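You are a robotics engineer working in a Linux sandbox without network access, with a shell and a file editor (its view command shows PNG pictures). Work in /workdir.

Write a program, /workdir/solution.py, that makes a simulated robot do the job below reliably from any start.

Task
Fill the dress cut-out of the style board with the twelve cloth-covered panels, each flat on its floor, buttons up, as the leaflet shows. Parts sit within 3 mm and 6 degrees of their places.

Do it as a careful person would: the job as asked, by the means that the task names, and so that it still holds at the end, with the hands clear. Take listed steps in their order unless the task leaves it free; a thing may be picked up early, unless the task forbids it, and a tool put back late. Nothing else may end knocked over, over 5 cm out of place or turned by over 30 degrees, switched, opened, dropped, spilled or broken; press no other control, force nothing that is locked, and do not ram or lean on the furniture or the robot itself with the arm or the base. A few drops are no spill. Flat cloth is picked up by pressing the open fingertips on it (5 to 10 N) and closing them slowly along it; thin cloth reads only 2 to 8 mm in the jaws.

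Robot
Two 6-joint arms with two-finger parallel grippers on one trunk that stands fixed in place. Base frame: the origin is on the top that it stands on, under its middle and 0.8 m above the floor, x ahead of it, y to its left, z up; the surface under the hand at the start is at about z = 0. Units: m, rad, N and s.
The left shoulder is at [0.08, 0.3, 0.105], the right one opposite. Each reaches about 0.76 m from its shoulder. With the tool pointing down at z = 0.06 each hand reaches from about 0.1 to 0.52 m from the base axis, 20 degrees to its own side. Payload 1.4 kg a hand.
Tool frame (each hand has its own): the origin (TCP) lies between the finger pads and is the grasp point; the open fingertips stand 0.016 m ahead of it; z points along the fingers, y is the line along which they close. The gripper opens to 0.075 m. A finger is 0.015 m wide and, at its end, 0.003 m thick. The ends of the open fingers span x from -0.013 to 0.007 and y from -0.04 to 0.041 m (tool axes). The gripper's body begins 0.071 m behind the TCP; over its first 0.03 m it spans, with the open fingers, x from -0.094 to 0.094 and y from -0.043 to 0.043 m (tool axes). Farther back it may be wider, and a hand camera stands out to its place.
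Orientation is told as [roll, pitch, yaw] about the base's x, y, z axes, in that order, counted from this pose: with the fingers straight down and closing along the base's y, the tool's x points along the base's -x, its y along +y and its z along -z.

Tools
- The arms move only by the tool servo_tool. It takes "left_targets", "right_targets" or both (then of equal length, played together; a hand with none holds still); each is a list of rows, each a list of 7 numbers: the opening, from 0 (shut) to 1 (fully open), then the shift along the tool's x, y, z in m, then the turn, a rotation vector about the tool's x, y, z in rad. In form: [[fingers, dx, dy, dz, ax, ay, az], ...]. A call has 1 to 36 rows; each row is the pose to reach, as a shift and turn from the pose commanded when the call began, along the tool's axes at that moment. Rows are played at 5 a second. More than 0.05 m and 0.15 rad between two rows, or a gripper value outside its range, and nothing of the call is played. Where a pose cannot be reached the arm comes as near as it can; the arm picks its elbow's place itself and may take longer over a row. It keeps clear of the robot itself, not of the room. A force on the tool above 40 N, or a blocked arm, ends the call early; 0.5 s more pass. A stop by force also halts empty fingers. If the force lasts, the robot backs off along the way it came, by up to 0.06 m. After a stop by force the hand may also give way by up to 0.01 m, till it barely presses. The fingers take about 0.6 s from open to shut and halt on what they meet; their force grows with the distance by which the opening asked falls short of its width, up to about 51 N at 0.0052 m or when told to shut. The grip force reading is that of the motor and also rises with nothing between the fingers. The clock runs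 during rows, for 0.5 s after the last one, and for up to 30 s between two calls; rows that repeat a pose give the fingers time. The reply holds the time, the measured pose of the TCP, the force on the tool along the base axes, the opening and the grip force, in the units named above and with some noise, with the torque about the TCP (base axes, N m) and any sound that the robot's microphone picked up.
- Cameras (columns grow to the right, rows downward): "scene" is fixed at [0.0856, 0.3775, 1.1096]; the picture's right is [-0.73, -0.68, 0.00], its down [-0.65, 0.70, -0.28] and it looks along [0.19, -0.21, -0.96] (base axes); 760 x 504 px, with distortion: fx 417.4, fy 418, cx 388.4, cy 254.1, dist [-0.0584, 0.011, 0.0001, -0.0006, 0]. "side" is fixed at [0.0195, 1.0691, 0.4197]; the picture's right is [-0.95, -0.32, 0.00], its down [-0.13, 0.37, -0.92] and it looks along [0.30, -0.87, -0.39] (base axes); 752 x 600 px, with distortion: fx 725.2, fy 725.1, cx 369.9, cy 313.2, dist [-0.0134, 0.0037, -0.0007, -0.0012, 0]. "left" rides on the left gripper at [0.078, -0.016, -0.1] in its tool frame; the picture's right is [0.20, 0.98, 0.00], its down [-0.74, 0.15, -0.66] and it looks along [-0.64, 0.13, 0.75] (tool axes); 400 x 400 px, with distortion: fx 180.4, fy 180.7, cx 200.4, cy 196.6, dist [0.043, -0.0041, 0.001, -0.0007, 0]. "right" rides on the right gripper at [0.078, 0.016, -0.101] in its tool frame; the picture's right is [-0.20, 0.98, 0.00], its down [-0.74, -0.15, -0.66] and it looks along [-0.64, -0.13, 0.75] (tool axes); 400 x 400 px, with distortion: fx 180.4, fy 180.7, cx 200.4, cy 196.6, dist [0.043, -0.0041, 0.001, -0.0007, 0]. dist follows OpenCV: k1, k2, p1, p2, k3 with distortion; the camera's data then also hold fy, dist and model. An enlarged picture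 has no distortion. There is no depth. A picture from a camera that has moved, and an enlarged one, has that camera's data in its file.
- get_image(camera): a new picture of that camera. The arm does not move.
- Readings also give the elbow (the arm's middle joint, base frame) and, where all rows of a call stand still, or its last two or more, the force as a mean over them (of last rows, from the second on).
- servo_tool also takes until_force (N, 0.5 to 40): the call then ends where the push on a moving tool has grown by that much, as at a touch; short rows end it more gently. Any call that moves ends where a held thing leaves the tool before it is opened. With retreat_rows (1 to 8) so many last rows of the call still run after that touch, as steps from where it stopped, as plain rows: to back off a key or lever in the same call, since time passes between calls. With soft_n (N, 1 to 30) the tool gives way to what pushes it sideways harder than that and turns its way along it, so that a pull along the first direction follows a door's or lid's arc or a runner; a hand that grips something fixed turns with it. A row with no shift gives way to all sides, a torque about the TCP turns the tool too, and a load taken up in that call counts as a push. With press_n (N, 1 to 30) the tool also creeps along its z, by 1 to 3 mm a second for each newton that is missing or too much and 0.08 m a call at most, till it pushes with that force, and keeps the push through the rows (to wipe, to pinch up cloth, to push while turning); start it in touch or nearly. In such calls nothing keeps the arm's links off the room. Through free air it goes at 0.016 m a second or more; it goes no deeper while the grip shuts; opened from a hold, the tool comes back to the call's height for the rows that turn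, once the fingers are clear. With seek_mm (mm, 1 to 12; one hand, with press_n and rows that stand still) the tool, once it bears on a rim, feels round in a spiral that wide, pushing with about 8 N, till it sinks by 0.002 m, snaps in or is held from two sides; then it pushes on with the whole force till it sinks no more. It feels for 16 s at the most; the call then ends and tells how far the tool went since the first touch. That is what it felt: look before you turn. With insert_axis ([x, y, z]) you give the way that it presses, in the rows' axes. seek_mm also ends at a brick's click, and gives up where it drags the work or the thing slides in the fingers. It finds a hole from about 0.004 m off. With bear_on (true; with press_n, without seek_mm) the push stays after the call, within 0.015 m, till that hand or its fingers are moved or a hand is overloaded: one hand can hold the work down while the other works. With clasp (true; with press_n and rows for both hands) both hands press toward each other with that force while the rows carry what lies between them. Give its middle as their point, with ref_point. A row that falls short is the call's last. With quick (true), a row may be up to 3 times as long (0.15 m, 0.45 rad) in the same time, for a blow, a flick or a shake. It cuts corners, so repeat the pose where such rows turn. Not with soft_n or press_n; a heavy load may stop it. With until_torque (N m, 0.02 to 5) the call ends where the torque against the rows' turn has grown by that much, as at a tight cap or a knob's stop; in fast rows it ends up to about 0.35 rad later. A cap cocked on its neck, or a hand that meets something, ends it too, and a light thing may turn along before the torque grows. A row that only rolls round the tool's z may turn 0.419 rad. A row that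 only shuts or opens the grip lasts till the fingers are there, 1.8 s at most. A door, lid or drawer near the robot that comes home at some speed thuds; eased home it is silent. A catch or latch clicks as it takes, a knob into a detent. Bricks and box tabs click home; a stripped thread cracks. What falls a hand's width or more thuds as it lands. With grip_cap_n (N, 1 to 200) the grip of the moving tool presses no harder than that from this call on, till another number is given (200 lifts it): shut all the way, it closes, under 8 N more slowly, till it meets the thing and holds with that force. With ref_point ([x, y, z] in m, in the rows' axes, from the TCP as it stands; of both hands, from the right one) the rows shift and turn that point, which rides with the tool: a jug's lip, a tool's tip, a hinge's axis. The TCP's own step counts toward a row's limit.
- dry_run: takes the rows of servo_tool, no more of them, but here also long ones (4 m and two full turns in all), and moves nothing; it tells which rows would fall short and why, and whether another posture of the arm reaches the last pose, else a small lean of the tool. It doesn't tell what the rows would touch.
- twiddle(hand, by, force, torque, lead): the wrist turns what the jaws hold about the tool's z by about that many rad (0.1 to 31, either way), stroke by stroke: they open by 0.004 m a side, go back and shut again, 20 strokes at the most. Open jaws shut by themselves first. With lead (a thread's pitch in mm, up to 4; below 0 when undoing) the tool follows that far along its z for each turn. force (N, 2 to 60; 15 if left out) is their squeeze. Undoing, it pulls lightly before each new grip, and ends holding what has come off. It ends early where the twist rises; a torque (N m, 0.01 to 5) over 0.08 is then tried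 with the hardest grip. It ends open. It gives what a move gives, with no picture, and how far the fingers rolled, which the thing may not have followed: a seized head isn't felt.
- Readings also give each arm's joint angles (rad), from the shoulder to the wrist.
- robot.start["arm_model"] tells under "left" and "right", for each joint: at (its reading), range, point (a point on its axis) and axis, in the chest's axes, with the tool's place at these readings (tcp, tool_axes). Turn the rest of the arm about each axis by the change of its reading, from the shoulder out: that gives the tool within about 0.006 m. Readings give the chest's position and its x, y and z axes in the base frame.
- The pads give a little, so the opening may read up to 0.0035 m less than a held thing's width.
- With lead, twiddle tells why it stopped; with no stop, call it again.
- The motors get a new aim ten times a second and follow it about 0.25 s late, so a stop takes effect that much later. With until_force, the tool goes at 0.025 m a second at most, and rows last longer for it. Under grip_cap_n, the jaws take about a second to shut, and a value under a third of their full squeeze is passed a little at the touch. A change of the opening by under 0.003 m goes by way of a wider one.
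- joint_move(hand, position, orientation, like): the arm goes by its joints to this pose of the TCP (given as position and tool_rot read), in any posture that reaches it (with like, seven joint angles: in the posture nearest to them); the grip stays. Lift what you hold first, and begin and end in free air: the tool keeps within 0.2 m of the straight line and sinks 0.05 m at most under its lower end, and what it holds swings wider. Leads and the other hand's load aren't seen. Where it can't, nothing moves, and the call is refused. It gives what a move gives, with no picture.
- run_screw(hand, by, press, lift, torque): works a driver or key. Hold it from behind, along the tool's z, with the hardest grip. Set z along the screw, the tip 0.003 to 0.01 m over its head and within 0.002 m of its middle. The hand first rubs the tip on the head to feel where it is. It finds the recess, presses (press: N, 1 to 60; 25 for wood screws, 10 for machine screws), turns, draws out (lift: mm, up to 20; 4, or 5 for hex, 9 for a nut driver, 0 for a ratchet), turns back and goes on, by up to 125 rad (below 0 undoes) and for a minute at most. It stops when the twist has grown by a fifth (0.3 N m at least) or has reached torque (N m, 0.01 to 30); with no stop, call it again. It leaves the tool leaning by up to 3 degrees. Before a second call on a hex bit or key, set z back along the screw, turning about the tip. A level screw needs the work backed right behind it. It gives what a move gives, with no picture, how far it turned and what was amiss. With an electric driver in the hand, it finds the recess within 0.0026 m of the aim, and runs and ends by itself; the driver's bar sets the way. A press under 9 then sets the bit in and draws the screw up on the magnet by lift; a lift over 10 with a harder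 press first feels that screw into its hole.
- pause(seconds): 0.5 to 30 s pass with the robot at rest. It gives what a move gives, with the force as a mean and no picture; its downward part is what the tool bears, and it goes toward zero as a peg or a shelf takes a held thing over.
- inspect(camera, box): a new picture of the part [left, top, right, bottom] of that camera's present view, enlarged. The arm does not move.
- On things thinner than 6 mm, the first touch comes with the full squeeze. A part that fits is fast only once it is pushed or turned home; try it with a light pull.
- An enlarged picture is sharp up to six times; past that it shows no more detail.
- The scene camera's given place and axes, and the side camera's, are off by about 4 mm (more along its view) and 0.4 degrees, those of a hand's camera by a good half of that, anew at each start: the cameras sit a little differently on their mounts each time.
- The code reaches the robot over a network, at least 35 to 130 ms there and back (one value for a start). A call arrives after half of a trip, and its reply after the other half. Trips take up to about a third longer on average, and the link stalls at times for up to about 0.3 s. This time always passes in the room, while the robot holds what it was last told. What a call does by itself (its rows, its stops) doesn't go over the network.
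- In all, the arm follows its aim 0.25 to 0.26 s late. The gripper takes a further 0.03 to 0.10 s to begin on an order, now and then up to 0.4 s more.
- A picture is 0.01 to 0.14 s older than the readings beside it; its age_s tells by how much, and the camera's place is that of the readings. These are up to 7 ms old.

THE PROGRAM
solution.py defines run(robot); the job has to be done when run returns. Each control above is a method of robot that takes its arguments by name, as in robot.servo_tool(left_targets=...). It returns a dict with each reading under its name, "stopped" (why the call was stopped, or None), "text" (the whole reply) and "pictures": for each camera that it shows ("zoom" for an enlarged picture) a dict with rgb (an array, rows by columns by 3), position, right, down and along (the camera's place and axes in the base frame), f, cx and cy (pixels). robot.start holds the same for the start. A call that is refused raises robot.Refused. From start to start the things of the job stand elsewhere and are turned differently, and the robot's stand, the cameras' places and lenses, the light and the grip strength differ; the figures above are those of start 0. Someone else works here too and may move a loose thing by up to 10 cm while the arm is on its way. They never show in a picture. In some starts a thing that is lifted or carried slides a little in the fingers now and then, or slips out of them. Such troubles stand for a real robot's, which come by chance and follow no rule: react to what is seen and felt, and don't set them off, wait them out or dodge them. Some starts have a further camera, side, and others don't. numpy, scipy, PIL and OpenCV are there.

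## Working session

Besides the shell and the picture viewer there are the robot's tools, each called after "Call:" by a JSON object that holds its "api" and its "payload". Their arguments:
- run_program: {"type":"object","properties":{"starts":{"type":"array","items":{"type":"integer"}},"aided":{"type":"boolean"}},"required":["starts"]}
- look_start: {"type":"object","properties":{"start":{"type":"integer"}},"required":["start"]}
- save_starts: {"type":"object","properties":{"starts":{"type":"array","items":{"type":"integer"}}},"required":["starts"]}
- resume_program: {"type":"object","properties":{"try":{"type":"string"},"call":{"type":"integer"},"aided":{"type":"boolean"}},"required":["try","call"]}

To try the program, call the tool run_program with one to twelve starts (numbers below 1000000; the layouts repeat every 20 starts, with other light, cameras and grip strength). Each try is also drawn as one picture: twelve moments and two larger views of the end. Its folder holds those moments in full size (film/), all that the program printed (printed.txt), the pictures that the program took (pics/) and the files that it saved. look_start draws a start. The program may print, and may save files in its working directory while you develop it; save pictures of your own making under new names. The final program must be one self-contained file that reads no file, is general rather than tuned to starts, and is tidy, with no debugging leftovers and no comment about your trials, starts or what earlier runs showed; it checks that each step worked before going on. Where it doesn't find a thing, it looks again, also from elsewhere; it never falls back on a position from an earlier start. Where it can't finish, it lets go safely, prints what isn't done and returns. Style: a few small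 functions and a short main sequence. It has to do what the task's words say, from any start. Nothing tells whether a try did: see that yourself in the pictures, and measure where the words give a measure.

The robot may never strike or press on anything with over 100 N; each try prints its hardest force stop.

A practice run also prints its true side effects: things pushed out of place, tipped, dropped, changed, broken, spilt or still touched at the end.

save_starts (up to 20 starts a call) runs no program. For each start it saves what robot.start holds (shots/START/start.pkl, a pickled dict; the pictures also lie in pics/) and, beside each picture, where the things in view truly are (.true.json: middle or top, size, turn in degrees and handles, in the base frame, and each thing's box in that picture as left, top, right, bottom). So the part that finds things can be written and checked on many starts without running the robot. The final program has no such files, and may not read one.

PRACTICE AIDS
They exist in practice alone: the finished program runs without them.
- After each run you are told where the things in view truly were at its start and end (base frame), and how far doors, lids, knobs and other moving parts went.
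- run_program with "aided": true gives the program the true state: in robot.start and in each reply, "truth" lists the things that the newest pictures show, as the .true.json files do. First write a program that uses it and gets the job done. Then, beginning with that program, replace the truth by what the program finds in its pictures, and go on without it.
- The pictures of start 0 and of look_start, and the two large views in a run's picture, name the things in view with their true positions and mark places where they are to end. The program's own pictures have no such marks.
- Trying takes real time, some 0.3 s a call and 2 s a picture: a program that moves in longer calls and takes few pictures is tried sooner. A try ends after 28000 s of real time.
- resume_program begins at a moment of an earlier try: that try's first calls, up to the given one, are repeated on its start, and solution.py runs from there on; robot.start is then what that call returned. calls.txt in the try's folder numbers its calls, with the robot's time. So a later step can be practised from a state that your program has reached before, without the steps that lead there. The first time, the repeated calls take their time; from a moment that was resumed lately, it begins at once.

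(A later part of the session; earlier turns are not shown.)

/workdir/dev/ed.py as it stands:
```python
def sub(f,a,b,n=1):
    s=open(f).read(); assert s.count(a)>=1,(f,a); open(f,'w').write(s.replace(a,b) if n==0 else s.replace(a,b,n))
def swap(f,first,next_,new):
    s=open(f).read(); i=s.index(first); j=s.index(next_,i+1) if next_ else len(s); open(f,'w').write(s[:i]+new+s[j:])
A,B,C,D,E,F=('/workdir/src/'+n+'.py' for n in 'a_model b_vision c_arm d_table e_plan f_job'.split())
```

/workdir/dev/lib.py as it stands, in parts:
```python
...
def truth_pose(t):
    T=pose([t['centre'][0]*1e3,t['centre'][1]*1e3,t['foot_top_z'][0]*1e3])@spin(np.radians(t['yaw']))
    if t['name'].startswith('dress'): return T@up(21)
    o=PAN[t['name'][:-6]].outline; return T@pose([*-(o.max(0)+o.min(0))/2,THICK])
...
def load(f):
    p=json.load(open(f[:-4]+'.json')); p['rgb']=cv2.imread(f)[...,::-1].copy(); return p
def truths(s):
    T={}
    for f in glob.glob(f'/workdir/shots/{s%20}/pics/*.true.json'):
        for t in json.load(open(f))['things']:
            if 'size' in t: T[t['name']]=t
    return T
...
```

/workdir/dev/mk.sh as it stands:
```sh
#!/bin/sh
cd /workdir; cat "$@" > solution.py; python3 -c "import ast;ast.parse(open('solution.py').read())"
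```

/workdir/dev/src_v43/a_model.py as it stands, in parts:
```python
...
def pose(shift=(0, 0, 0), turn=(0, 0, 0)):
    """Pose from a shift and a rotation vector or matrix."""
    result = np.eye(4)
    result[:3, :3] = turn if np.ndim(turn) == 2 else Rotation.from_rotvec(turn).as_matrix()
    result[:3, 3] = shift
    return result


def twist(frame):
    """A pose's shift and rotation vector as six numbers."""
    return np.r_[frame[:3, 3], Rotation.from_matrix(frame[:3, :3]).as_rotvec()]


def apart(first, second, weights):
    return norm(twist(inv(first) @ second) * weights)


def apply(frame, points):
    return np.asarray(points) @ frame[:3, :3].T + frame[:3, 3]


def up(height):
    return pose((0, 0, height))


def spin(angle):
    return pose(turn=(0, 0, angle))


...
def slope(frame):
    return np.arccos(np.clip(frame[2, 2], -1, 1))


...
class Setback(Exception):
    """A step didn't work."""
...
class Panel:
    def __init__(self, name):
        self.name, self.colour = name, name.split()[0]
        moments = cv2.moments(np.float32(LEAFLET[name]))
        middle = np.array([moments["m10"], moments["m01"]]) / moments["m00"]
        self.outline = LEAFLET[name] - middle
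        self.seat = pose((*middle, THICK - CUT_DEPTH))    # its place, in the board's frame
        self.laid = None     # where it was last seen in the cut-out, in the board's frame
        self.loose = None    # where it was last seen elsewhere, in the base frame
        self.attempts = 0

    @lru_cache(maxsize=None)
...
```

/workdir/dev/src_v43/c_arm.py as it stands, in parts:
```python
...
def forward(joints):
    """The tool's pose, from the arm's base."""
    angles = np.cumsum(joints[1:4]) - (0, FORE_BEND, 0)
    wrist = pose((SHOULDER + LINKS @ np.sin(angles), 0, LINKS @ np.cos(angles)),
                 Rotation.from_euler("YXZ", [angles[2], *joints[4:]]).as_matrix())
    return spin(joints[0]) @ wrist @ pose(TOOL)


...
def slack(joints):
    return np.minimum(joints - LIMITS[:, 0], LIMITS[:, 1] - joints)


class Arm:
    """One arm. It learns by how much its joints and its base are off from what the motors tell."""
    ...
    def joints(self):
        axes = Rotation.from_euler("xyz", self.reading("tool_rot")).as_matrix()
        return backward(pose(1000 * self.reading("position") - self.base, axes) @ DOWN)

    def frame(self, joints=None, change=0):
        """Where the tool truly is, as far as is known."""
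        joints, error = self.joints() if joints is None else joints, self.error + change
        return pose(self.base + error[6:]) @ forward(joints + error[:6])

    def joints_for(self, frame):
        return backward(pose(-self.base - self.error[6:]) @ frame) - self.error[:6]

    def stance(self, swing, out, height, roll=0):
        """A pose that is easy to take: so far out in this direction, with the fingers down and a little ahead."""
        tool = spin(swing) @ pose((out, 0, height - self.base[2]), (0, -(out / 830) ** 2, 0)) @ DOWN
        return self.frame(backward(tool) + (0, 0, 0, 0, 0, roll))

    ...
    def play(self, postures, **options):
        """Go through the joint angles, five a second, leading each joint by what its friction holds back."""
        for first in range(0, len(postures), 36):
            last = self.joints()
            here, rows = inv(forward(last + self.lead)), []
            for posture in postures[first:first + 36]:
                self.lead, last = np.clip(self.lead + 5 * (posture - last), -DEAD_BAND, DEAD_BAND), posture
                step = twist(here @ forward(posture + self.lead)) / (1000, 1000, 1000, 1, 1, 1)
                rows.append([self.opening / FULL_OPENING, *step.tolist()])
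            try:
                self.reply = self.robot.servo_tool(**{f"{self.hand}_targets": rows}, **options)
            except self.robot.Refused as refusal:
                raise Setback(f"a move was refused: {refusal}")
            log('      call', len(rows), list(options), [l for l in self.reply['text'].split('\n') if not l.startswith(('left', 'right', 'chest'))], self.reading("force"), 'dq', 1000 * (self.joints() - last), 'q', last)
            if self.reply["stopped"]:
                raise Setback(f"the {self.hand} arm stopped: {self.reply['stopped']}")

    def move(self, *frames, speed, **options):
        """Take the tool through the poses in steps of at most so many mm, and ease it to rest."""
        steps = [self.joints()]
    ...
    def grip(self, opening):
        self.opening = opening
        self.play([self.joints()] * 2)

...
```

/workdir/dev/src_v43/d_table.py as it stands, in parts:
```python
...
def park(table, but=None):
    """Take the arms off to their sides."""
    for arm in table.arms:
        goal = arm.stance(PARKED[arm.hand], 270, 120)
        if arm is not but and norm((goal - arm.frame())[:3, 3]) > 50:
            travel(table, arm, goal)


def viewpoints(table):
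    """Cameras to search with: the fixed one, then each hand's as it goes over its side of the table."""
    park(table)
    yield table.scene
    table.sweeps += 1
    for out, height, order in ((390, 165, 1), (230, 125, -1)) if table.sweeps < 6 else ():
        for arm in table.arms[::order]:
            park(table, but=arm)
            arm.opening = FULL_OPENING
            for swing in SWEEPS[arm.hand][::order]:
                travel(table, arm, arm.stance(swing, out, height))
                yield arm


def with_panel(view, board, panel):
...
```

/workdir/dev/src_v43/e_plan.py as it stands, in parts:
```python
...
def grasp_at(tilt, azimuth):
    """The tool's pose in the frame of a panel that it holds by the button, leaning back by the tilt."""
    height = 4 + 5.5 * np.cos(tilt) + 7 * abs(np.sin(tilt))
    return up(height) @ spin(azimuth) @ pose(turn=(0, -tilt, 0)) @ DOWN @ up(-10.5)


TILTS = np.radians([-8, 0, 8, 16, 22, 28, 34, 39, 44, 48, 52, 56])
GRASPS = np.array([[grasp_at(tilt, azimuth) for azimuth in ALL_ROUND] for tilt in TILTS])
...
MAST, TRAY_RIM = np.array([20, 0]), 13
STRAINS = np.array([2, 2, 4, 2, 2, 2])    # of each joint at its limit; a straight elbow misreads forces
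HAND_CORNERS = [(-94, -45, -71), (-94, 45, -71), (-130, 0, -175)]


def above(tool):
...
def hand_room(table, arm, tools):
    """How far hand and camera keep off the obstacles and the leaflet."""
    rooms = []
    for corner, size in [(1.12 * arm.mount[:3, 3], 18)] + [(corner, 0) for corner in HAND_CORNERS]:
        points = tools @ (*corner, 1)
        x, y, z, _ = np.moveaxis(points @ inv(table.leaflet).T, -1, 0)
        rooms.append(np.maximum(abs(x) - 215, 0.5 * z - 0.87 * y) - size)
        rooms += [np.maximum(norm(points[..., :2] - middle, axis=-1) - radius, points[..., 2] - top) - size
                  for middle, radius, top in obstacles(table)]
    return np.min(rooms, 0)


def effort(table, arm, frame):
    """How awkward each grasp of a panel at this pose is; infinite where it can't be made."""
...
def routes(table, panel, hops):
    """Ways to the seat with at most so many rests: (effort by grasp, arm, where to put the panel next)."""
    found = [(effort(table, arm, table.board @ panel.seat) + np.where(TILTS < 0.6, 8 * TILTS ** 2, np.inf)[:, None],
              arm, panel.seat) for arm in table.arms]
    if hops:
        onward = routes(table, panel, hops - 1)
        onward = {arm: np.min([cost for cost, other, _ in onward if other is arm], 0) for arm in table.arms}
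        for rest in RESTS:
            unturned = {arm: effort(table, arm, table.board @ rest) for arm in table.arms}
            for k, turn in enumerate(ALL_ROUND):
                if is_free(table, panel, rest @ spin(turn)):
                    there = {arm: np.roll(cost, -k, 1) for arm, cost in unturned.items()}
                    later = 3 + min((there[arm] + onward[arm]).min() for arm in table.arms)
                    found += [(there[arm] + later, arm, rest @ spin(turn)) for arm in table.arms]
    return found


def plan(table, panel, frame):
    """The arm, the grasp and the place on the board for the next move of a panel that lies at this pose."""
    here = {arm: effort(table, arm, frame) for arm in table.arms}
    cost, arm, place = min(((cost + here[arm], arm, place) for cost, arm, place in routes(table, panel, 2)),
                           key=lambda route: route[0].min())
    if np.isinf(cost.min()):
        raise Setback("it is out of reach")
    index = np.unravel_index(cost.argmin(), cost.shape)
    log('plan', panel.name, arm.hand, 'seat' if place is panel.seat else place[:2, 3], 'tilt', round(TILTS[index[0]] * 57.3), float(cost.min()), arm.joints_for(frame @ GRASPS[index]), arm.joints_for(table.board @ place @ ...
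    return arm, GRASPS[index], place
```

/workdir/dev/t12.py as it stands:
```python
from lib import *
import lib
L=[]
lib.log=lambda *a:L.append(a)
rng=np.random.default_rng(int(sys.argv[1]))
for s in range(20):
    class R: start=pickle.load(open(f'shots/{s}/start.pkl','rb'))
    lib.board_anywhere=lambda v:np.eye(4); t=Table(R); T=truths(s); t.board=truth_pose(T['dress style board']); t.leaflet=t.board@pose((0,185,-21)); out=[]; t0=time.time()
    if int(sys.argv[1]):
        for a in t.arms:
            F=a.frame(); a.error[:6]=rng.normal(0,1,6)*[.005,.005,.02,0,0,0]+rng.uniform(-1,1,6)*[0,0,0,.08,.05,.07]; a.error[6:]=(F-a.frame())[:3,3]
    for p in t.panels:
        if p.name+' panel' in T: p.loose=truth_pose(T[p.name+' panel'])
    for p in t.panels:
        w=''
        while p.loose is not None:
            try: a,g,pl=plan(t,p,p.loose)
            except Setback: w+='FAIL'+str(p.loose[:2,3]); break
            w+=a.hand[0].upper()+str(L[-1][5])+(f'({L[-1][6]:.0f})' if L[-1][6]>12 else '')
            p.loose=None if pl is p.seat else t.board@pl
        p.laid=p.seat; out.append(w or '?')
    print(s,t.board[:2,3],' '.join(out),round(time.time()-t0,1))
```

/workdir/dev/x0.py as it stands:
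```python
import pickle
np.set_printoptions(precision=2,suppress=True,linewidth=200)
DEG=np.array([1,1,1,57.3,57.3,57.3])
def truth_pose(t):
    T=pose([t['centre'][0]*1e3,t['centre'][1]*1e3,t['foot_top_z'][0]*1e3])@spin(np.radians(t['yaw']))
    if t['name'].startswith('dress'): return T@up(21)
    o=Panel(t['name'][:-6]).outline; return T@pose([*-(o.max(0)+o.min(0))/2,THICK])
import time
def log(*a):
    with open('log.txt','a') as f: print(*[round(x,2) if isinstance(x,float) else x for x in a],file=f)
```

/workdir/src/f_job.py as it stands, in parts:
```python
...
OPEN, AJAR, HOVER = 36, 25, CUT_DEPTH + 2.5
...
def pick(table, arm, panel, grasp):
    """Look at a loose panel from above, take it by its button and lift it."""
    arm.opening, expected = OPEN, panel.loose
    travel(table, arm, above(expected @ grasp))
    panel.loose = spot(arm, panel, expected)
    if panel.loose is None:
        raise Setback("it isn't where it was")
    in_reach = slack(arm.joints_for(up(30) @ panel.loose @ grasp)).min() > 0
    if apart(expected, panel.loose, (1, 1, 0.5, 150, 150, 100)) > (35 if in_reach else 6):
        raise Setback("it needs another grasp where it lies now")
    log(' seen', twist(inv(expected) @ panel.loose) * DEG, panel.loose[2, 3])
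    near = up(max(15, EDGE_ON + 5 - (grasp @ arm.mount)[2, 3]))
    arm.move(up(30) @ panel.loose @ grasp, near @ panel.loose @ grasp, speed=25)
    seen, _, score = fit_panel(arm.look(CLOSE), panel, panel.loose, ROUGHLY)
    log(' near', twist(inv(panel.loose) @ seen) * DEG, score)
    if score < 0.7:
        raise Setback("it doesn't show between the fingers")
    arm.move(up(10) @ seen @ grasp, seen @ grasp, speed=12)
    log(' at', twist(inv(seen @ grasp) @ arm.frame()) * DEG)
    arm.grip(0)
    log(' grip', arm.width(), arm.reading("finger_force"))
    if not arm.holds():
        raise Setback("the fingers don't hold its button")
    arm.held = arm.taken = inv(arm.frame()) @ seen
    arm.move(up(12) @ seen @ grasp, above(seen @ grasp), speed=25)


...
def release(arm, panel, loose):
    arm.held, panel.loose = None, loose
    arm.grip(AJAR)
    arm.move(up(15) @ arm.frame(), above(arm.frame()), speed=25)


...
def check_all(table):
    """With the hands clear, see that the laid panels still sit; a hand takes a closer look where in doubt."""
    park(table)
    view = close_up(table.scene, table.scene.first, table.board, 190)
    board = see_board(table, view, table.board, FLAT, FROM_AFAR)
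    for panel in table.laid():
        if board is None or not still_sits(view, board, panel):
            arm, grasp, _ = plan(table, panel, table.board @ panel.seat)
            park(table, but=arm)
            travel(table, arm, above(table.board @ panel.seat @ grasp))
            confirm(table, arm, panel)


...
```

View /workdir/pics/a.png

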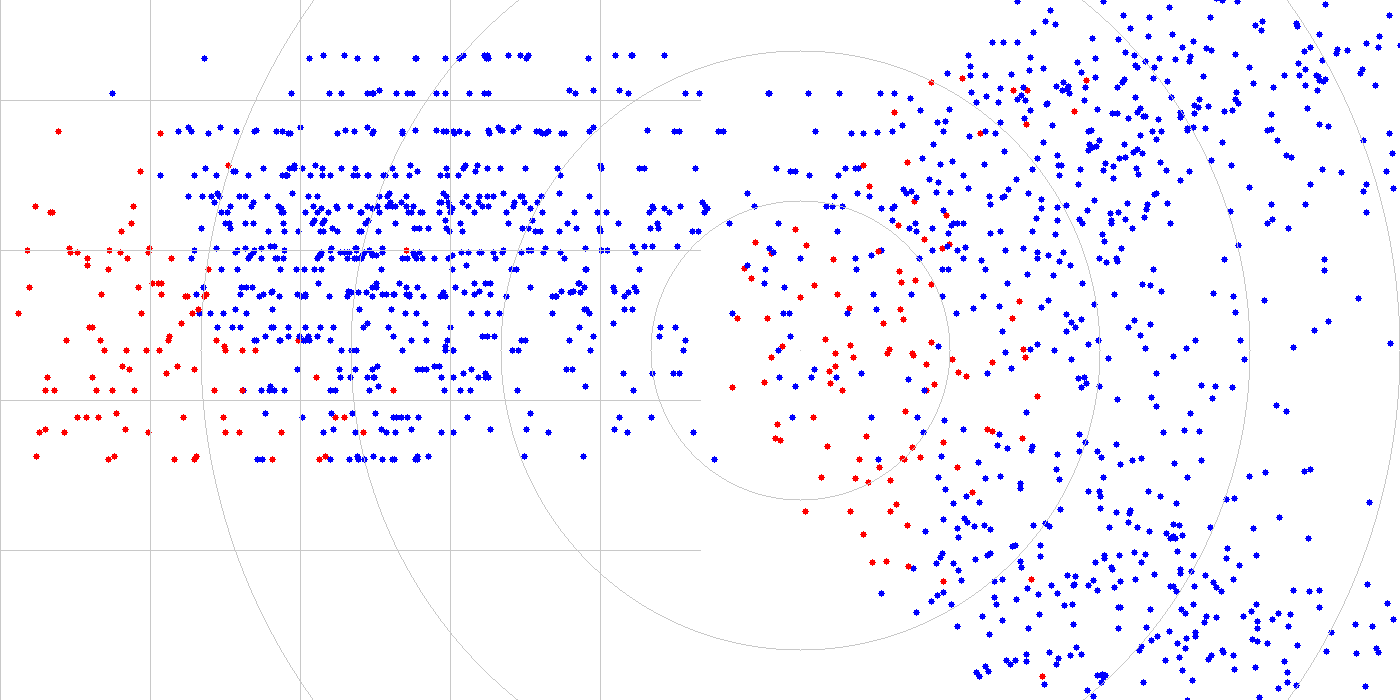

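```bash
cd /workdir/dev; cat > t25.py <<'E'
from lib import *
D=pickle.load(open(sorted(glob.glob('/workdir/runs/*/probe.pkl'))[-1],'rb'))
D=[d for d in D if 'at its end' not in d[3]]
hit=np.array(['body' in d[3] for d in D]); T=np.array([d[1] for d in D]); B=np.array([d[4] for d in D])
def room(d,feet):
    r=[]
    for c,s in [(1.12*d[5][:3,3],18)]+[(c,0) for c in HAND_CORNERS]:
        p=apply(d[1],c); r.append(min(norm(p[:2]-f)-55-s for f in feet))
    return r
RB=np.array([room(d,[d[4][:2]]) for d in D]); RM=np.array([room(d,[MAST]) for d in D])
for i in np.argsort(-RB.min(1)):
    if hit[i] and RB[i].min()>3: d=D[i]; print(d[0][0],'tcp',(d[1][:3,3]-(*d[4][:2],0)).round(),round(norm(d[1][:2,3]-d[4][:2])),'q',d[2],'room',RB[i].round(),round(RM[i].min()),'tilt',round(180-slope(d[1])*57.3),d[3].split('short by')[1][:8])
G=np.array([(x,y,z,1) for x in range(-130,111,10) for y in range(-110,111,10) for z in range(-200,11,10)],float)
sg=np.array([1 if d[0]=='left' else -1 for d in D])
P=np.einsum('nij,gj->ngi',T.astype('f4'),G.astype('f4'))
rad=norm(P[...,:2]-B[:,None,:2].astype('f4'),axis=2)
for H in (90,110,130,1e4):
    dist=np.hypot(rad,np.maximum(P[...,2]-H,0))
    thr=dist[~hit].min(0); left=hit&(RM.min(1)>-20)&(RB.min(1)>-5); print('H',H,left.sum())
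    for k in range(5):
        c=(dist[left]<thr).sum(0); g=c.argmax(); print('   ',G[g,:3],thr[g].round(),c[g]); left=left&~(dist[:,g]<thr[g])
E
python3 t25.py
```

```text
l tcp [  84. -351.   36.] 361 q [-1.46  0.17  2.04  0.55 -0.47 -0.85] room [229. 365. 305. 313.] -71 tilt 34  0.016 m
l tcp [  64. -284.   36.] 291 q [-1.54  0.04  2.16  0.8  -0.58 -1.32] room [213. 293. 215. 240.] -34 tilt 34  0.022 m
l tcp [  70. -302.   91.] 310 q [-1.51 -0.02  2.    0.89 -0.54 -1.09] room [206. 314. 244. 261.] -37 tilt 34  0.032 m
l tcp [  73. -277.   36.] 286 q [-1.33  0.1   2.05  0.97 -0.28 -1.5 ] room [243. 289. 203. 248.] -59 tilt 16  0.023 m
l tcp [  66. -207.   36.] 217 q [-1.43 -0.04  2.23  1.15 -0.45 -2.  ] room [216. 202. 112. 158.] -60 tilt 28  0.036 m
l tcp [111. -24.  66.] 113 q [-0.24 -0.68  2.48  1.26 -0.27 -1.28] room [ 76. 131.  68. 100.] 127 tilt 16  0.004 m
l tcp [ 91. -63.  66.] 111 q [-0.64 -0.71  2.49  1.24 -0.26 -1.15] room [ 63. 132.  75. 104.] 96 tilt 16  0.015 m
r tcp [ 46. 106.  45.] 115 q [ 1.67 -0.74  2.63  1.21  0.59  1.49] room [ 62.  59. 119.  66.] 129 tilt 34  0.037 m
l tcp [  61. -107.   45.] 123 q [-0.73 -0.63  2.57  1.19  0.49  1.54] room [ 58.  61. 130.  83.] 108 tilt 28  0.004 m
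r tcp [ 50. 114.  36.] 124 q [ 1.   -0.58  2.57  1.14  0.14  1.52] room [110.  50. 127.  98.] 47 tilt 8  0.037 m
l tcp [ 43. 129.  36.] 136 q [ 1.75 -0.51  2.59  1.09  0.14 -1.39] room [113. 129.  49. 115.] 330 tilt 8  0.015 m
l tcp [ 50. 103.  45.] 115 q [ 1.63 -0.67  2.6   1.25  0.59  1.65] room [ 48.  51. 118.  65.] 316 tilt 34  0.031 m
l tcp [107. -33.  36.] 112 q [-0.11 -0.63  2.59  1.21  0.38  1.64] room [ 70.  45. 118.  76.] 178 tilt 22  0.024 m
l tcp [ 80. -90.  36.] 121 q [-0.51 -0.7   2.63  1.12  0.48  1.38] room [ 42.  68. 130.  84.] 134 tilt 28  0.032 m
l tcp [104. -53.  45.] 117 q [ 0.11 -0.6   2.59  1.19  0.13 -1.29] room [ 93. 116.  41. 108.] 156 tilt 8  0.011 m
l tcp [114.  22.  36.] 116 q [ 0.53 -0.72  2.63  1.14  0.48  1.38] room [ 39.  65. 126.  80.] 242 tilt 28  0.039 m
r tcp [ 95. -64.  35.] 114 q [-0.2  -0.63  2.61  1.16 -0.   -1.42] room [ 74. 115.  39.  96.] 234 tilt 0  0.019 m
l tcp [ 46. 103.  66.] 113 q [ 1.12 -0.64  2.47  1.34 -0.28 -1.67] room [106. 115.  38.  77.] 330 tilt 16  0.008 m
r tcp [120.  28.  36.] 124 q [-0.24 -0.71  2.65  1.13 -0.59 -1.44] room [ 36. 127.  66.  74.] 202 tilt 34  0.035 m
l tcp [114. -53.  36.] 126 q [ 0.03 -0.72  2.65  1.11  0.59  1.4 ] room [ 34.  69. 129.  76.] 178 tilt 34  0.028 m
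l tcp [ 57. -96.  36.] 112 q [-0.85 -0.74  2.63  1.12  0.36  1.22] room [ 33.  72. 128.  92.] 112 tilt 22  0.005 m
r tcp [101.  59.  35.] 117 q [ 0.14 -0.65  2.62  1.17  0.    1.54] room [108.  29. 109.  87.] 137 tilt 0  0.027 m
l tcp [  38. -108.   36.] 114 q [-1.2  -0.69  2.61  1.09  0.24  1.05] room [ 26.  84. 138. 112.] 73 tilt 16  0.041 m
l tcp [  53. -103.   45.] 116 q [-1.7  -0.67  2.62  1.21 -0.14  1.44] room [ 78.  22. 101.  89.] 97 tilt 8  0.021 m
l tcp [115.  41.  45.] 122 q [ 0.81 -0.79  2.64  1.13  0.57  1.28] room [ 21.  72. 126.  74.] 272 tilt 34  0.025 m
l tcp [77. 79. 36.] 110 q [ 0.33 -1.01  2.73  1.11 -0.51 -0.98] room [ 18. 113.  75.  63.] 193 tilt 34  0.038 m
l tcp [126. -36.  66.] 131 q [-0.81 -0.67  2.53  1.27 -0.14  1.63] room [ 97.  15. 101.  80.] 117 tilt 8  0.019 m
l tcp [ 95. -55.  45.] 110 q [-0.35 -0.8   2.61  1.13  0.33  1.01] room [ 12.  82. 129.  96.] 149 tilt 22  0.039 m
r tcp [  46. -108.   45.] 117 q [-1.77 -0.71  2.63  1.22 -0.14  1.54] room [105.  11.  94.  78.] 291 tilt 8  0.021 m
l tcp [203.   3.  45.] 203 q [ 0.02 -0.44  2.49  0.71  0.01  0.01] room [  8. 211. 212. 203.] 236 tilt 22  0.004 m
l tcp [126.   2.  45.] 126 q [-0.19 -0.9   2.66  0.99 -0.31 -0.65] room [  8. 137. 105. 100.] 158 tilt 28  0.015 m
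l tcp [197. -58.  45.] 205 q [-0.33 -0.65  2.64  0.56 -0.09 -0.13] room [  7. 196. 188. 160.] 194 tilt 34  0.039 m
r tcp [ 86. -83.  35.] 119 q [-0.4  -0.69  2.63  1.2  -0.   -1.79] room [100.  92.   6.  63.] 240 tilt 0  0.004 m
l tcp [ 90. -74.  36.] 116 q [-0.85 -0.64  2.6   1.24  0.13  1.95] room [108.   5.  92.  55.] 114 tilt 8  0.004 m
l tcp [ 79. -89.  66.] 119 q [-1.   -0.65  2.48  1.36  0.13  1.97] room [112.   5.  92.  54.] 104 tilt 8  0.017 m
l tcp [113.  86.  35.] 141 q [ 0.93 -0.61  2.61  1.15 -0.   -2.03] room [147.  94.   4.  54.] 306 tilt 0  0.027 m
r tcp [ 47. 101.  65.] 111 q [ 1.39 -0.51  2.44  1.21 -0.   -0.7 ] room [  3. 153. 109. 159.] 35 tilt 0  0.011 m
H 90 42
    [-20. -10. -80.] 109.0 15
    [-80.   0. -60.] 113.0 4
    [ 10.  50. -50.] 65.0 4
    [  90.  -10. -140.] 70.0 4
    [-20.  80. -10.] 34.0 3
H 110 42
    [-20. -10. -90.] 106.0 15
    [-80.   0. -80.] 113.0 4
    [  0.  40. -60.] 73.0 4
    [  80.  -10. -160.] 70.0 4
    [-20.  80. -10.] 34.0 3
H 130 42
    [-30. -10. -90.] 106.0 16
    [  0.  40. -70.] 70.0 4
    [  70.  -10. -180.] 69.0 4
    [-20.  80. -10.] 34.0 3
    [-130.    0. -200.] 162.0 2
H 10000.0 42
    [ -40.    0. -100.] 110.0 12
    [ -20. -100. -170.] 10.0 4
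    [-20.  80. -10.] 34.0 3
    [  40.    0. -200.] 64.0 3
    [ -80.   20. -190.] 88.0 2
```

```bash
cd /workdir; cat > dev/x9.py <<'E'

def run(robot):
    out=[]
    arm=Arm(robot,'left'); arm.opening=OPEN
    arm.move(arm.stance(-0.5,220,125),speed=40)
    for r in (92,104,116,130,145):
        for tilt in (-16,-8,0,8,16,22,28):
            for az in range(-120,121,10):
                a=-0.68
                place=pose((arm.base[0]+r*np.cos(a),arm.base[1]+r*np.sin(a),15))@spin(a)
                tool=place@grasp_at(np.radians(tilt),np.radians(az))
                q=arm.joints_for(tool); qa=arm.joints_for(up(30)@tool)
                if min(slack(q).min(),slack(qa).min())<0.0: text='limit'
                else:
                    q0=arm.joints(); here=inv(forward(q0))
                    rows=[[0.5,*(twist(here@forward(p))/(1000,1000,1000,1,1,1)).tolist()] for p in [*np.linspace(q0,qa,5)[1:],q]]
                    try: text=robot.dry_run(**{arm.hand+'_targets':rows})['text']
                    except robot.Refused as e: text='REFUSED '+str(e)
                out.append((arm.hand,tool,q,text,arm.base,arm.mount,r,tilt,az))
    pickle.dump(out,open('probe.pkl','wb'))
E
dev/mk.sh src/*.py dev/x0.py dev/x9.py; grep -h "^plan purple" runs/0{16,17,20,23,24,25,26}_start{18,118,138,158,178}/log.txt 2>/dev/null; cd dev; cat > t26.py <<'E'
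from lib import *
for s in range(20):
    st=pickle.load(open(f'/workdir/shots/{s}/start.pkl','rb')); T=truths(s)
    bs=[1000*np.array(st['arm_model'][h]['point'][0][:2]) for h in ('left','right')]
    d=sorted((round(min(norm(truth_pose(t)[:2,3]-b) for b in bs)),n) for n,t in T.items() if n.endswith('panel'))
    print(s,bs[0],d[:2])
E
python3 t26.py
```

```text
plan purple waistband left seat tilt 0 2.21 [-0.43 -0.42  2.51  1.12  0.   -0.55] [-0.75  0.51  1.5   1.2   0.    1.73]
plan purple waistband left seat tilt 0 2.61 [-0.36 -0.46  2.52  1.14  0.   -0.66] [-0.75  0.54  1.45  1.22  0.    1.55]
0 [ 60. 300.] [(241, 'purple waistband panel'), (276, 'blue gore panel')]
1 [ 60. 300.] [(171, 'red gore panel'), (190, 'yellow bodice panel')]
2 [ 60. 300.] [(230, 'yellow bodice panel'), (244, 'teal peplum panel')]
3 [ 60. 300.] [(232, 'yellow bodice panel'), (276, 'blue gore panel')]
4 [ 60. 300.] [(180, 'yellow bodice panel'), (215, 'teal peplum panel')]
5 [ 60. 300.] [(212, 'yellow bodice panel'), (276, 'blue gore panel')]
6 [ 60. 300.] [(202, 'purple waistband panel'), (238, 'yellow bodice panel')]
7 [ 60. 300.] [(243, 'purple waistband panel'), (255, 'yellow bodice panel')]
8 [ 60. 300.] [(214, 'yellow bodice panel'), (244, 'teal peplum panel')]
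9 [ 60. 300.] [(241, 'teal peplum panel'), (303, 'blue gore panel')]
10 [ 60. 300.] [(268, 'purple waistband panel'), (286, 'red gore panel')]
11 [ 60. 300.] [(126, 'purple waistband panel'), (238, 'yellow bodice panel')]
12 [ 60. 300.] [(202, 'yellow bodice panel'), (293, 'purple waistband panel')]
13 [ 60. 300.] [(219, 'yellow bodice panel'), (276, 'blue gore panel')]
14 [ 60. 300.] [(285, 'yellow bodice panel'), (309, 'blue gore panel')]
15 [ 60. 300.] [(148, 'teal peplum panel'), (229, 'purple waistband panel')]
16 [ 60. 300.] [(161, 'blue sleeve panel'), (212, 'yellow bodice panel')]
17 [ 60. 300.] [(245, 'yellow bodice panel'), (276, 'blue gore panel')]
18 [ 60. 300.] [(104, 'purple waistband panel'), (158, 'blue gore panel')]
19 [ 60. 300.] [(216, 'teal peplum panel'), (230, 'yellow bodice panel')]
```

Call:
{"api": "run_program", "payload": {"starts": [18], "aided": true}}

```text
start 18: the program ran to its end; ended at 90 s after 814 calls; force stops 0; side effects: none; picture: runs/031_start18/film.png
truly, at the start (base frame, m): dress style board middle [0.332, 0.06, 0.011], turned -90.0 degrees; pink bodice panel middle [0.426, -0.142, 0.024], turned -84.0 degrees; yellow bodice panel middle [0.24, 0.26, 0.024], turned -98.0 degrees; green sleeve panel middle [0.333, -0.244, 0.024], turned 33.0 degrees; blue sleeve panel middle [0.333, 0.347, 0.024], turned -115.0 degrees; purple waistband panel middle [0.141, 0.234, 0.015], turned 59.0 degrees; orange peplum panel middle [0.48, -0.3, 0.015], turned -41.0 degrees; teal peplum panel middle [0.216, 0.448, 0.015], turned 146.0 degrees; blue gore panel middle [0.208, -0.243, 0.024], turned -176.0 degrees; red gore panel middle [0.325, -0.14, 0.024], turned -78.0 degrees; green gore panel middle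 [0.44, 0.256, 0.024], turned -85.0 degrees; yellow flounce panel middle [0.424, 0.348, 0.024], turned -5.0 degrees; pink flounce panel middle [0.228, -0.144, 0.024], turned 174.0 degrees; first panel board middle [0.332, 0.307, 0.007], turned -90.0 degrees; second panel board middle [0.332, -0.187, 0.007], turned -90.0 degrees; yellow tailor chalk middle [0.326, -0.462, 0.004], turned -70.0 degrees
truly, at the end (base frame, m): dress style board middle [0.332, 0.06, 0.011], turned -90.0 degrees; pink bodice panel middle [0.426, -0.142, 0.024], turned -84.0 degrees; yellow bodice panel middle [0.24, 0.26, 0.024], turned -98.0 degrees; green sleeve panel middle [0.333, -0.244, 0.024], turned 33.0 degrees; blue sleeve panel middle [0.333, 0.347, 0.024], turned -115.0 degrees; purple waistband panel middle [0.141, 0.234, 0.015], turned 59.0 degrees; orange peplum panel middle [0.48, -0.3, 0.015], turned -41.0 degrees; teal peplum panel middle [0.216, 0.448, 0.015], turned 146.0 degrees; blue gore panel middle [0.208, -0.243, 0.024], turned -176.0 degrees; red gore panel middle [0.325, -0.14, 0.024], turned -78.0 degrees; green gore panel middle [0.44, 0.256, 0.024], turned -85.0 degrees; yellow flounce panel middle [0.424, 0.348, 0.024], turned -5.0 degrees; pink flounce panel middle [0.228, -0.144, 0.024], turned 174.0 degrees; second panel board middle [0.332, -0.187, 0.007], turned -90.0 degrees; first panel board middle [0.332, 0.307, 0.007], turned -90.0 degrees; yellow tailor chalk middle [0.326, -0.462, 0.004], turned -70.0 degrees
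```

```bash
cd /workdir; python3 dev/final.py >/dev/null; cd dev; cat > t27.py <<'E'
from lib import *
D=pickle.load(open(sorted(glob.glob('/workdir/runs/*/probe.pkl'))[-1],'rb'))
for r in (92,104,116,130,145):
    print('r',r,'     az -120..120')
    for tilt in (-16,-8,0,8,16,22,28):
        print(f'{tilt:4d}',''.join(' ' if d[3]=='limit' else 'X' if 'body' in d[3] else '.' if 'every' in d[3] else 'j' for d in D if d[6]==r and d[7]==tilt))
E
python3 t27.py
```

```text
r 92      az -120..120
 -16 XXXXXXXXXXXXXXX....XXXXXX
  -8 XXXXXXXXXXXXXXX...XXXXXXX
   0 XXXXXXXXXXXXXXX.XXXXXXXXX
   8 XXXXXXXXXXXXXXXXXXXXXXXXX
  16  XXXXXXXXXXXXXXXXXXXXXXX 
  22   XXXXXXXXXXXXXXXXXXXXX  
  28     XXXXXXXXXXXXXXXXX    
r 104      az -120..120
 -16 XXXXXX.XXXXXXX.......XXXX
  -8 XXXXXX.XXXXXXX......XXXXX
   0 XXXXXXX.XXXXXXX...XXXXXXX
   8 XXXXXXXXXXXXXXX.XXXXXXXXX
  16  XXXXXXXXXXXXXXXXXXXXXXX 
  22   XXXXXXXXXXXXXXXXXXXXX  
  28    XXXXXXXXXXXXXXXXXXX   
r 116      az -120..120
 -16 XXXX....XXXXX..........XX
  -8 XXXX....XXXXXX.........XX
   0 XX......XXXXXX.........XX
   8 XX......XXXXXXX........XX
  16  ....XXXXXXXXXXX.XXX.... 
  22   ...XXXXXXXXXXXXXXX...  
  28    ..XXXXXXXXXXXXXXX..   
r 130      az -120..120
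 -16 XXX......................
  -8 .........XXXX............
   0 ........XXXXXX...........
   8 ........XXXXXXX..........
  16  .......XXXXXXX......... 
  22   ......XXXXXXX........  
  28    .....XXXXXXX.......   
r 145      az -120..120
 -16 X........................
  -8 ...........X.............
   0 .........XXXX............
   8 .........XXXXX...........
  16  ........XXXXXX......... 
  22   .......XXXXXX........  
  28    ......XXXXXX.......   
```

```bash
cd /workdir/dev; cat > t28.py <<'E'
from lib import *
from scipy.optimize import minimize
D=sum((pickle.load(open(f,'rb')) for f in sorted(glob.glob('/workdir/runs/*/probe.pkl'))[-2:]),[])
D=[d for d in D if ('body' in d[3] or 'every' in d[3]) and norm(d[1][:2,3]-d[4][:2])<210]
hit=np.array(['body' in d[3] for d in D]); T=np.array([d[1] for d in D]); B=np.array([d[4][:2] for d in D]); M=np.array([d[5][:3,3] for d in D])
def rad(p):
    p=np.broadcast_to(p,M.shape); return norm((np.einsum('nij,nj->ni',T[:,:3,:3],p)+T[:,:3,3])[:,:2]-B,axis=1)
def room(x,kind):
    r=[rad(1.12*M)-55-x[0]]+[rad(c)-55-x[1] for c in HAND_CORNERS[:3]]
    if kind==0: r+=[rad((x[2],0,x[3]))-55-x[4]]
    if kind==1: r+=[rad((x[2],s*x[5],x[3]))-55-x[4] for s in (-1,1)]
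    return np.min(r,0)
for kind,x0 in ((0,[20,5,-20,-80,50]),(0,[20,5,-40,-110,50]),(1,[20,5,-20,-80,20,40])):
    f=lambda x:np.logaddexp(0,np.where(hit,1,-1)*room(x,kind)/2).sum()
    r=minimize(f,x0,method='Nelder-Mead',options=dict(maxiter=4000)); R=room(r.x,kind)
    print(kind,r.x,round(r.fun),((R<0)!=hit).sum(),len(D),np.sort(R[hit])[-8:],np.sort(R[~hit])[:8])
R=room([22,5,-30,-90,52],0); print(((R<0)!=hit).sum(),np.sort(R[hit])[-8:],np.sort(R[~hit])[:8])
E
python3 t28.py
```

```text
0 [ 12.42   2.15 -19.28 -60.46  59.91] 231 84 1588 [ 7.62  8.22  8.47 12.39 13.43 14.05 15.3  15.34] [-29.92 -13.91  -7.91  -7.52  -6.52  -5.79  -5.7   -5.39]
0 [ 12.42   2.15 -19.28 -60.46  59.91] 231 84 1588 [ 7.62  8.22  8.47 12.39 13.43 14.05 15.3  15.34] [-29.92 -13.91  -7.91  -7.52  -6.52  -5.79  -5.7   -5.39]
1 [ 12.34   7.76 -15.79 -61.56  50.97   9.05] 230 76 1588 [ 7.69  8.17  8.52 12.47 13.5  13.66 15.76 16.43] [-29.84 -13.84  -7.83  -7.47  -7.45  -6.45  -5.79  -5.29]
162 [15.76 16.36 16.37 16.96 19.58 22.05 22.36 25.45] [-39.5  -23.5  -17.49 -17.1  -16.11 -14.23 -14.1  -13.26]
```

```bash
cd /workdir; cat > dev/t29.py <<'E'
import glob,re,numpy as np,sys
np.set_printoptions(precision=1,suppress=True,linewidth=200)
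AT=[];n=0
for f in sorted(sum((glob.glob(f'/workdir/runs/{r}_*/log.txt') for r in sys.argv[1:]),[])):
    name=''
    for l in open(f):
        if l.startswith('plan'): name=' '.join(l.split()[1:7])
        if l.startswith(' at'): AT.append((np.array(re.search(r'\[([^\]]*)\]',l).group(1).split(),float),f.split('/')[3],name))
        m=re.search(r"call (\d+) (\[.*?\]) \['t: ([\d.]+).* dq \[([^\]]*)\] q \[([^\]]*)\]",l)
        if m and 'press' not in m.group(2):
            dq=np.array(m.group(4).split(),float); n+=1
            if abs(dq).max()>60: print(f.split('/')[3],name,m.group(1),m.group(3),dq.round(),m.group(5))
print(n,len(AT))
for a in sorted(AT,key=lambda a:-np.linalg.norm(a[0][:3]))[:6]: print(*a)
E
python3 dev/t29.py 023 024 025 028 | cut -c1-200; grep -B32 -A22 AGAIN runs/028_start421/log.txt | grep -v "mark\|rim" | cut -c1-190
```

```text
023_start312  25 33.0 [ -5.  43. -79.  33.   1.  15.] 1.18 0.77 0.71 1.33 0.   0.  
024_start18 pink bodice right seat tilt 28 30 172.9 [-103. -126.  206.  -77.  -65. -117.] 0.85 0.7  0.97 0.97 0.1  0.09
024_start18 yellow bodice left seat tilt 16 36 253.2 [ 175. -409.  596. -152.   63.  232.] -0.6   0.66  1.02  1.26  0.08  0.29
024_start18 yellow bodice left seat tilt 16 19 349.2 [-13.  28. -68.  45. -11. -14.] -0.61  0.67  1.19  1.07 -0.02 -0.05
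024_start2 green sleeve right [ 95. -55.] 25 272.1 [-238. -120.  196.  -65. -108. -357.] 0.82 0.5  1.25 1.22 0.06 0.32
024_start2 blue sleeve left seat tilt 16 16 1497.8 [ 76. -22.  43.   3.  15. 102.] -0.57  0.84  0.7   1.29 -0.09 -0.29
024_start2 purple waistband left [-95. -55.] tilt 36 1604.5 [ 130.   68.  -69.  -44. -232. -311.] 0.01 0.2  1.81 0.48 0.14 0.18
024_start5 purple waistband left seat tilt 8 30 456.5 [ 81.  13. -13.  -5.  16.  46.] -0.27  0.19  1.68  1.12 -0.02 -0.25
024_start5 orange peplum right [ 95. -55.] 36 539.3 [-216. -172.  296. -124.   -2.    7.]  1.06  0.71  0.9   1.28 -0.03  0.05
024_start5 teal peplum left seat tilt 0 36 1872.0 [ 478.   29.  -16.   -8.   -2. -684.] -0.19  0.15  1.76  1.22  0.02  0.7 
024_start9 yellow bodice left seat tilt 8 34 356.9 [659. -66. 134. -73.  49. 312.] -0.25  0.65  1.04  1.31  0.01 -0.21
024_start9 orange peplum right [ 95. -55.] 36 2393.8 [-203. -135.  238.  -99.  -64. -146.] 1.02 0.67 0.97 1.12 0.07 0.14
024_start9 red gore left seat tilt 22 36 2697.9 [ -68. -133.  122.   37.    0.  -70.] -0.42  0.02  2.05  1.01 -0.34 -1.42
025_start17 blue sleeve left [-95. -55.] tilt 24 310.8 [  1. -73. 117.  30.   8.   1.]  0.25  1.18  0.37  0.83 -0.07 -0.07
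025_start17 blue sleeve left [-95. -55.] tilt 36 333.4 [  46.   42.  -12. -125. -164. -231.] 0.22 0.09 1.92 0.48 0.4  0.55
025_start17 blue gore left seat tilt 16 36 601.2 [-207.  246. -267.   12.  -49. -157.] -0.47 -0.02  1.9   0.93  0.09  0.38
025_start17 green gore left seat tilt 8 34 683.7 [ 509.  312. -393.   72.   73.  457.] -0.6   0.15  1.72  1.07 -0.08 -0.45
025_start17 green gore left seat tilt 8 36 1045.4 [ 230.  158. -136.   89.  234.  274.] -0.59  0.16  1.71  1.08 -0.09 -0.6 
025_start2 blue gore left seat tilt 22 36 655.8 [-427.  600. -832.  198. -109. -299.] -0.6   0.08  1.83  0.85  0.14  0.38
025_start5 green sleeve left seat tilt 0 33 443.0 [ -65.  -38.   41.   -4.   -6. -371.] -0.16  0.39  1.44  1.3   0.02  1.42
025_start5 blue sleeve left seat tilt 16 36 521.6 [414. -60.  96. -55. 119. 433.] -0.42  0.42  1.38  1.13 -0.17 -0.73
025_start5 blue sleeve left seat tilt 8 22 562.1 [228. -13.  24.  -0. 113. 255.] -0.39  0.54  1.2   1.27 -0.06 -0.54
025_start9 pink bodice right [ 95. -55.] 32 169.4 [-280.    7.   10.  -14.  -72. -159.] 1.02 0.69 0.94 1.13 0.07 0.14
025_start9 yellow bodice left seat tilt 8 34 258.9 [398. -43.  89. -45.  24. 191.] -0.25  0.65  1.03  1.31  0.01 -0.21
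025_start9 yellow bodice left seat tilt 8 36 300.6 [ 178. -198.  297. -254.   10.   81.] -0.24  0.65  1.04  1.33 -0.03 -0.55
025_start9 green sleeve left seat tilt 34 32 484.9 [ -54.  169. -278.  226.  -63.  -26.] 0.01 0.14 1.83 0.56 0.14 0.18
028_start438 purple waistband left seat tilt 0 10 378.4 [ -1.  -9. -72.  84.   5.   5.] -0.34 -0.5   2.51  1.2  -0.01 -0.82
028_start438 purple waistband left seat tilt 0 14 379.5 [   8.  -26. -116.  141.    9.   10.] -0.35 -0.48  2.56  1.13 -0.01 -0.82
5627 360
[ -0.3  -0.7 -32.2   0.4   0.3   0.1] 028_start438 purple waistband left seat tilt 0
[ 3.6 -2.9  1.6 -0.   0.5  0.3] 025_start2 purple waistband left [-95. -55.] tilt
[ 2.1  3.   2.6 -0.2  0.2 -0.4] 024_start18 pink bodice left seat tilt 22
[-0.7 -3.8 -1.9  0.6 -0.5 -0.6] 025_start17 green gore left seat tilt 8
[ 3.3  1.8  2.  -0.3  0.4 -0.3] 028_start431 red gore left seat tilt 16
[ 2.7 -0.6  3.1 -0.1  0.2 -0.1] 028_start435 yellow bodice left seat tilt 8
  sight [ 9.87 -6.37 56.65 -0.66 -0.5  -0.57] held [-0.5 -0.2  0.3 -0.1  0.1 -0.4] 13.5 board [-3.7 -0.2 -1.9 -0.1  0.1 -0.1] 0.96
      call 14 [] ['t: 595.5'] [4.2 9.5 2.8] dq [-0.14  1.75  8.08 -6.73 -0.68 -3.24] q [1.24 0.71 1.01 1.08 0.19 0.53]
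  sight [  0.53 -44.33  30.02   0.09  -0.41   0.22] held [-0.  -0.   0.   0.1  0.  -0. ] 13.5 board [-0.2 -0.8  0.1 -0.1  0.3 -0.1] 0.93
      call 36 [] ['t: 603.6'] [2.4 8.3 6.3] dq [-4.09 -5.83  1.27 -0.01 14.    2.24] q [1.15 0.78 0.98 1.02 0.15 0.45]
      call 1 [] ['t: 604.3'] [ -5.1 -12.    0. ] dq [ 1.49 -5.15  1.17 -1.25 10.19 -1.92] q [1.15 0.78 0.98 1.02 0.15 0.45]
  sight [ 0.64  2.59 14.08  0.92  0.14 -0.27] held [-0.   0.   0.   0.1  0.1 -0. ] 13.5 board [-0.6 -1.4 -2.3 -0.3  0.2  0.2] 0.96
 AGAIN red gore [ 0.64  2.59 14.08  0.92  0.14 -0.27]
      call 12 [] ['t: 607.6'] [ -4.6 -12.   -4.3] dq [-0.92  6.33 -3.28  2.53 -9.44 -1.62] q [1.15 0.8  0.82 1.16 0.16 0.45]
  sight [-0.4   0.17 41.42  0.2   0.03 -0.04] held [ 0.   0.  -0.  -0.  -0.  -0.1] 13.5 board [ 0.8  1.4 -1.6 -0.1  0.1 -0.1] 0.96
      call 14 [] ['t: 611.6'] [3.1 8.3 2.3] dq [ 4.13  3.53 -1.85 -1.37 -7.41  0.23] q [1.24 0.71 1.01 1.08 0.18 0.53]
  sight [ -1.32 -48.1   31.57  -0.58   0.05   0.46] held [ 0. -0.  0. -0.  0. -0.] 13.5 board [-0.3  0.2  0.7  0.1  0.2 -0.1] 0.93
      call 36 [] ['t: 619.7'] [1.8 3.9 1.8] dq [-5.07  0.02 -2.03  7.01  2.98  6.15] q [1.15 0.78 0.99 1.01 0.16 0.45]
```

```bash
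cd /workdir; grep -c "tried" src/*.py; cp -r src dev/src_v44; python3 dev/t12.py 0 > /tmp/plan_old.txt; cd dev; python3 - <<'E'
from ed import *
sub(A,'''        self.attempts = 0
''','''        self.tried = []      # the grasps that have come to nothing since it was last put somewhere
        self.attempts = 0
''')
sub(C,'''                raise Setback(f"the {self.hand} arm stopped: {self.reply['stopped']}")
''','''                raise Setback(f"the {self.hand} arm stopped: {self.reply['stopped']}")
            if "would meet" in self.reply["text"]:
                raise Setback(f"the {self.hand} arm has come too near the robot itself")
''')
sub(C,"if not l.startswith(('left', 'right', 'chest'))]","if not l.startswith(('left_', 'right_', 'chest')) and 'allow a turn' not in l]")
sub(D,'''                yield arm
''','''                yield arm
            yield table.scene
''')
sub(D,'"""Cameras to search with: the fixed one, then each hand\'s as it goes over its side of the table."""',
      '"""Cameras to search with, in turns: the fixed one, and a hand\'s as it goes over its side of the table."""')
sub(E,'np.radians([-8, 0,','np.radians([-16, -8, 0,')
sub(E,'''HAND_CORNERS = [(-94, -45, -71), (-94, 45, -71), (-130, 0, -175)]
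''','''HAND_CORNERS = [(-94, -45, -71), (-94, 45, -71), (-130, 0, -175)]
PALM, BERTH = (-20, 0, -60), 115    # the palm keeps this far from the axis of its arm's base
''')
sub(E,'''    rooms = []
''','''    rooms = [norm((tools @ (*PALM, 1))[..., :2] - arm.base[:2], axis=-1) - BERTH]
''')
sub(E,'''    found = [(effort(table, arm, table.board @ panel.seat) + np.where(TILTS < 0.6, 8 * TILTS ** 2, np.inf)[:, None],
              arm, panel.seat) for arm in table.arms]
''','''    upright = np.where((TILTS > -0.2) & (TILTS < 0.6), 8 * TILTS ** 2, np.inf)[:, None]
    found = [(effort(table, arm, table.board @ panel.seat) + upright, arm, panel.seat) for arm in table.arms]
''')
sub(E,'''    here = {arm: effort(table, arm, frame) for arm in table.arms}
''','''    stale = sum(2 * np.exp(-8 * np.square(GRASPS - grasp)[..., :3].sum((2, 3))) for grasp in panel.tried)
    here = {arm: effort(table, arm, frame) + stale for arm in table.arms}
''')
sub(F,'''    park(table, but=arm)
    pick(table, arm, panel, grasp)
''','''    park(table, but=arm)
    panel.tried.append(grasp)
    pick(table, arm, panel, grasp)
''')
sub(F,'''    arm.held, panel.loose = None, loose
''','''    arm.held, panel.loose, panel.tried = None, loose, []
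''')
sub(F,'''    arm.grip(0)
''','''    if apart(seen @ grasp, arm.frame(), (1, 1, 1, 0, 0, 0)) > 8:
        raise Setback("the fingers don't get to its button")
    arm.grip(0)
''')
E
cd ..; python3 dev/t12.py 0 > /tmp/plan_new.txt; diff <(rev /tmp/plan_old.txt | cut -d' ' -f2- | rev) <(rev /tmp/plan_new.txt | cut -d' ' -f2- | rev); for s in 1 2 3 4; do python3 dev/t12.py $s | grep "FAIL\|^18\|^11"; done; python3 dev/final.py
```

```text
src/a_model.py:0
src/b_vision.py:0
src/c_arm.py:0
src/d_table.py:0
src/e_plan.py:0
src/f_job.py:0
11 [382. 160.] R16L0 L8 L22 L39L-8 L0 R16L8 L0 L16 L8 L8 L8 L0 3.6
18 [332.  60.] R22 L16 R0L8 L22 L-8 R16 L0 R8 L8 R8 L8 R0 3.2
11 [382. 160.] R16L8 L16 L28 L44(14)L16 L-8 R16L8 L0 L16 L8 L16 L8 L8 4.0
18 [332.  60.] R28 L16 R8L8 L16 L-8 R16 L0 R16 L8 R8 L8 R8 3.2
11 [382. 160.] R16L8 L8 L22 L39L-8 L0 R16L8 L0 L16 L8 L16 L8 L8 4.1
18 [332.  60.] R16L16 L16 R16L16 L22 L-8 R28 L0 R22 L16 R16 L8 R8 4.1
11 [382. 160.] R16L8 L8 R16L8 L39(18)L-8 L0 R16L8 L0 L16 L8 L16 L8 L8 5.0
18 [332.  60.] R22 L8 R0L8 L16 L-16L8 R16 L0 R8 L8 R8 L8 R0 3.9
unused local rings {'lean'}
unused local fan {'lean'}
unused local diamond {'lean'}
undefined set() 1127 linesbash: rev: command not found
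bash: rev: command not found
bash: rev: command not found
bash: rev: command not found
```

```bash
cd /workdir; diff <(sed 's/ [^ ]*$//' /tmp/plan_old.txt) <(sed 's/ [^ ]*$//' /tmp/plan_new.txt); dev/mk.sh src/*.py dev/x0.py
```

```text
12c12
< 11 [382. 160.] R22L8 L16 L28 L44(13)L16 L8 R16L8 L0 L16 L8 L16 L16 L8
---
> 11 [382. 160.] R22L8 L16 L28 L44(13)L16 L0 R16L8 L0 L16 L8 L16 L16 L8
19c19
< 18 [332.  60.] R28 L16 R8L8 L16 L0 R16 L0 R16 L8 R8 L8 R8
---
> 18 [332.  60.] R28 L16 R8L8 L16 L-16L8 R16 L0 R16 L8 R8 L8 R8
```

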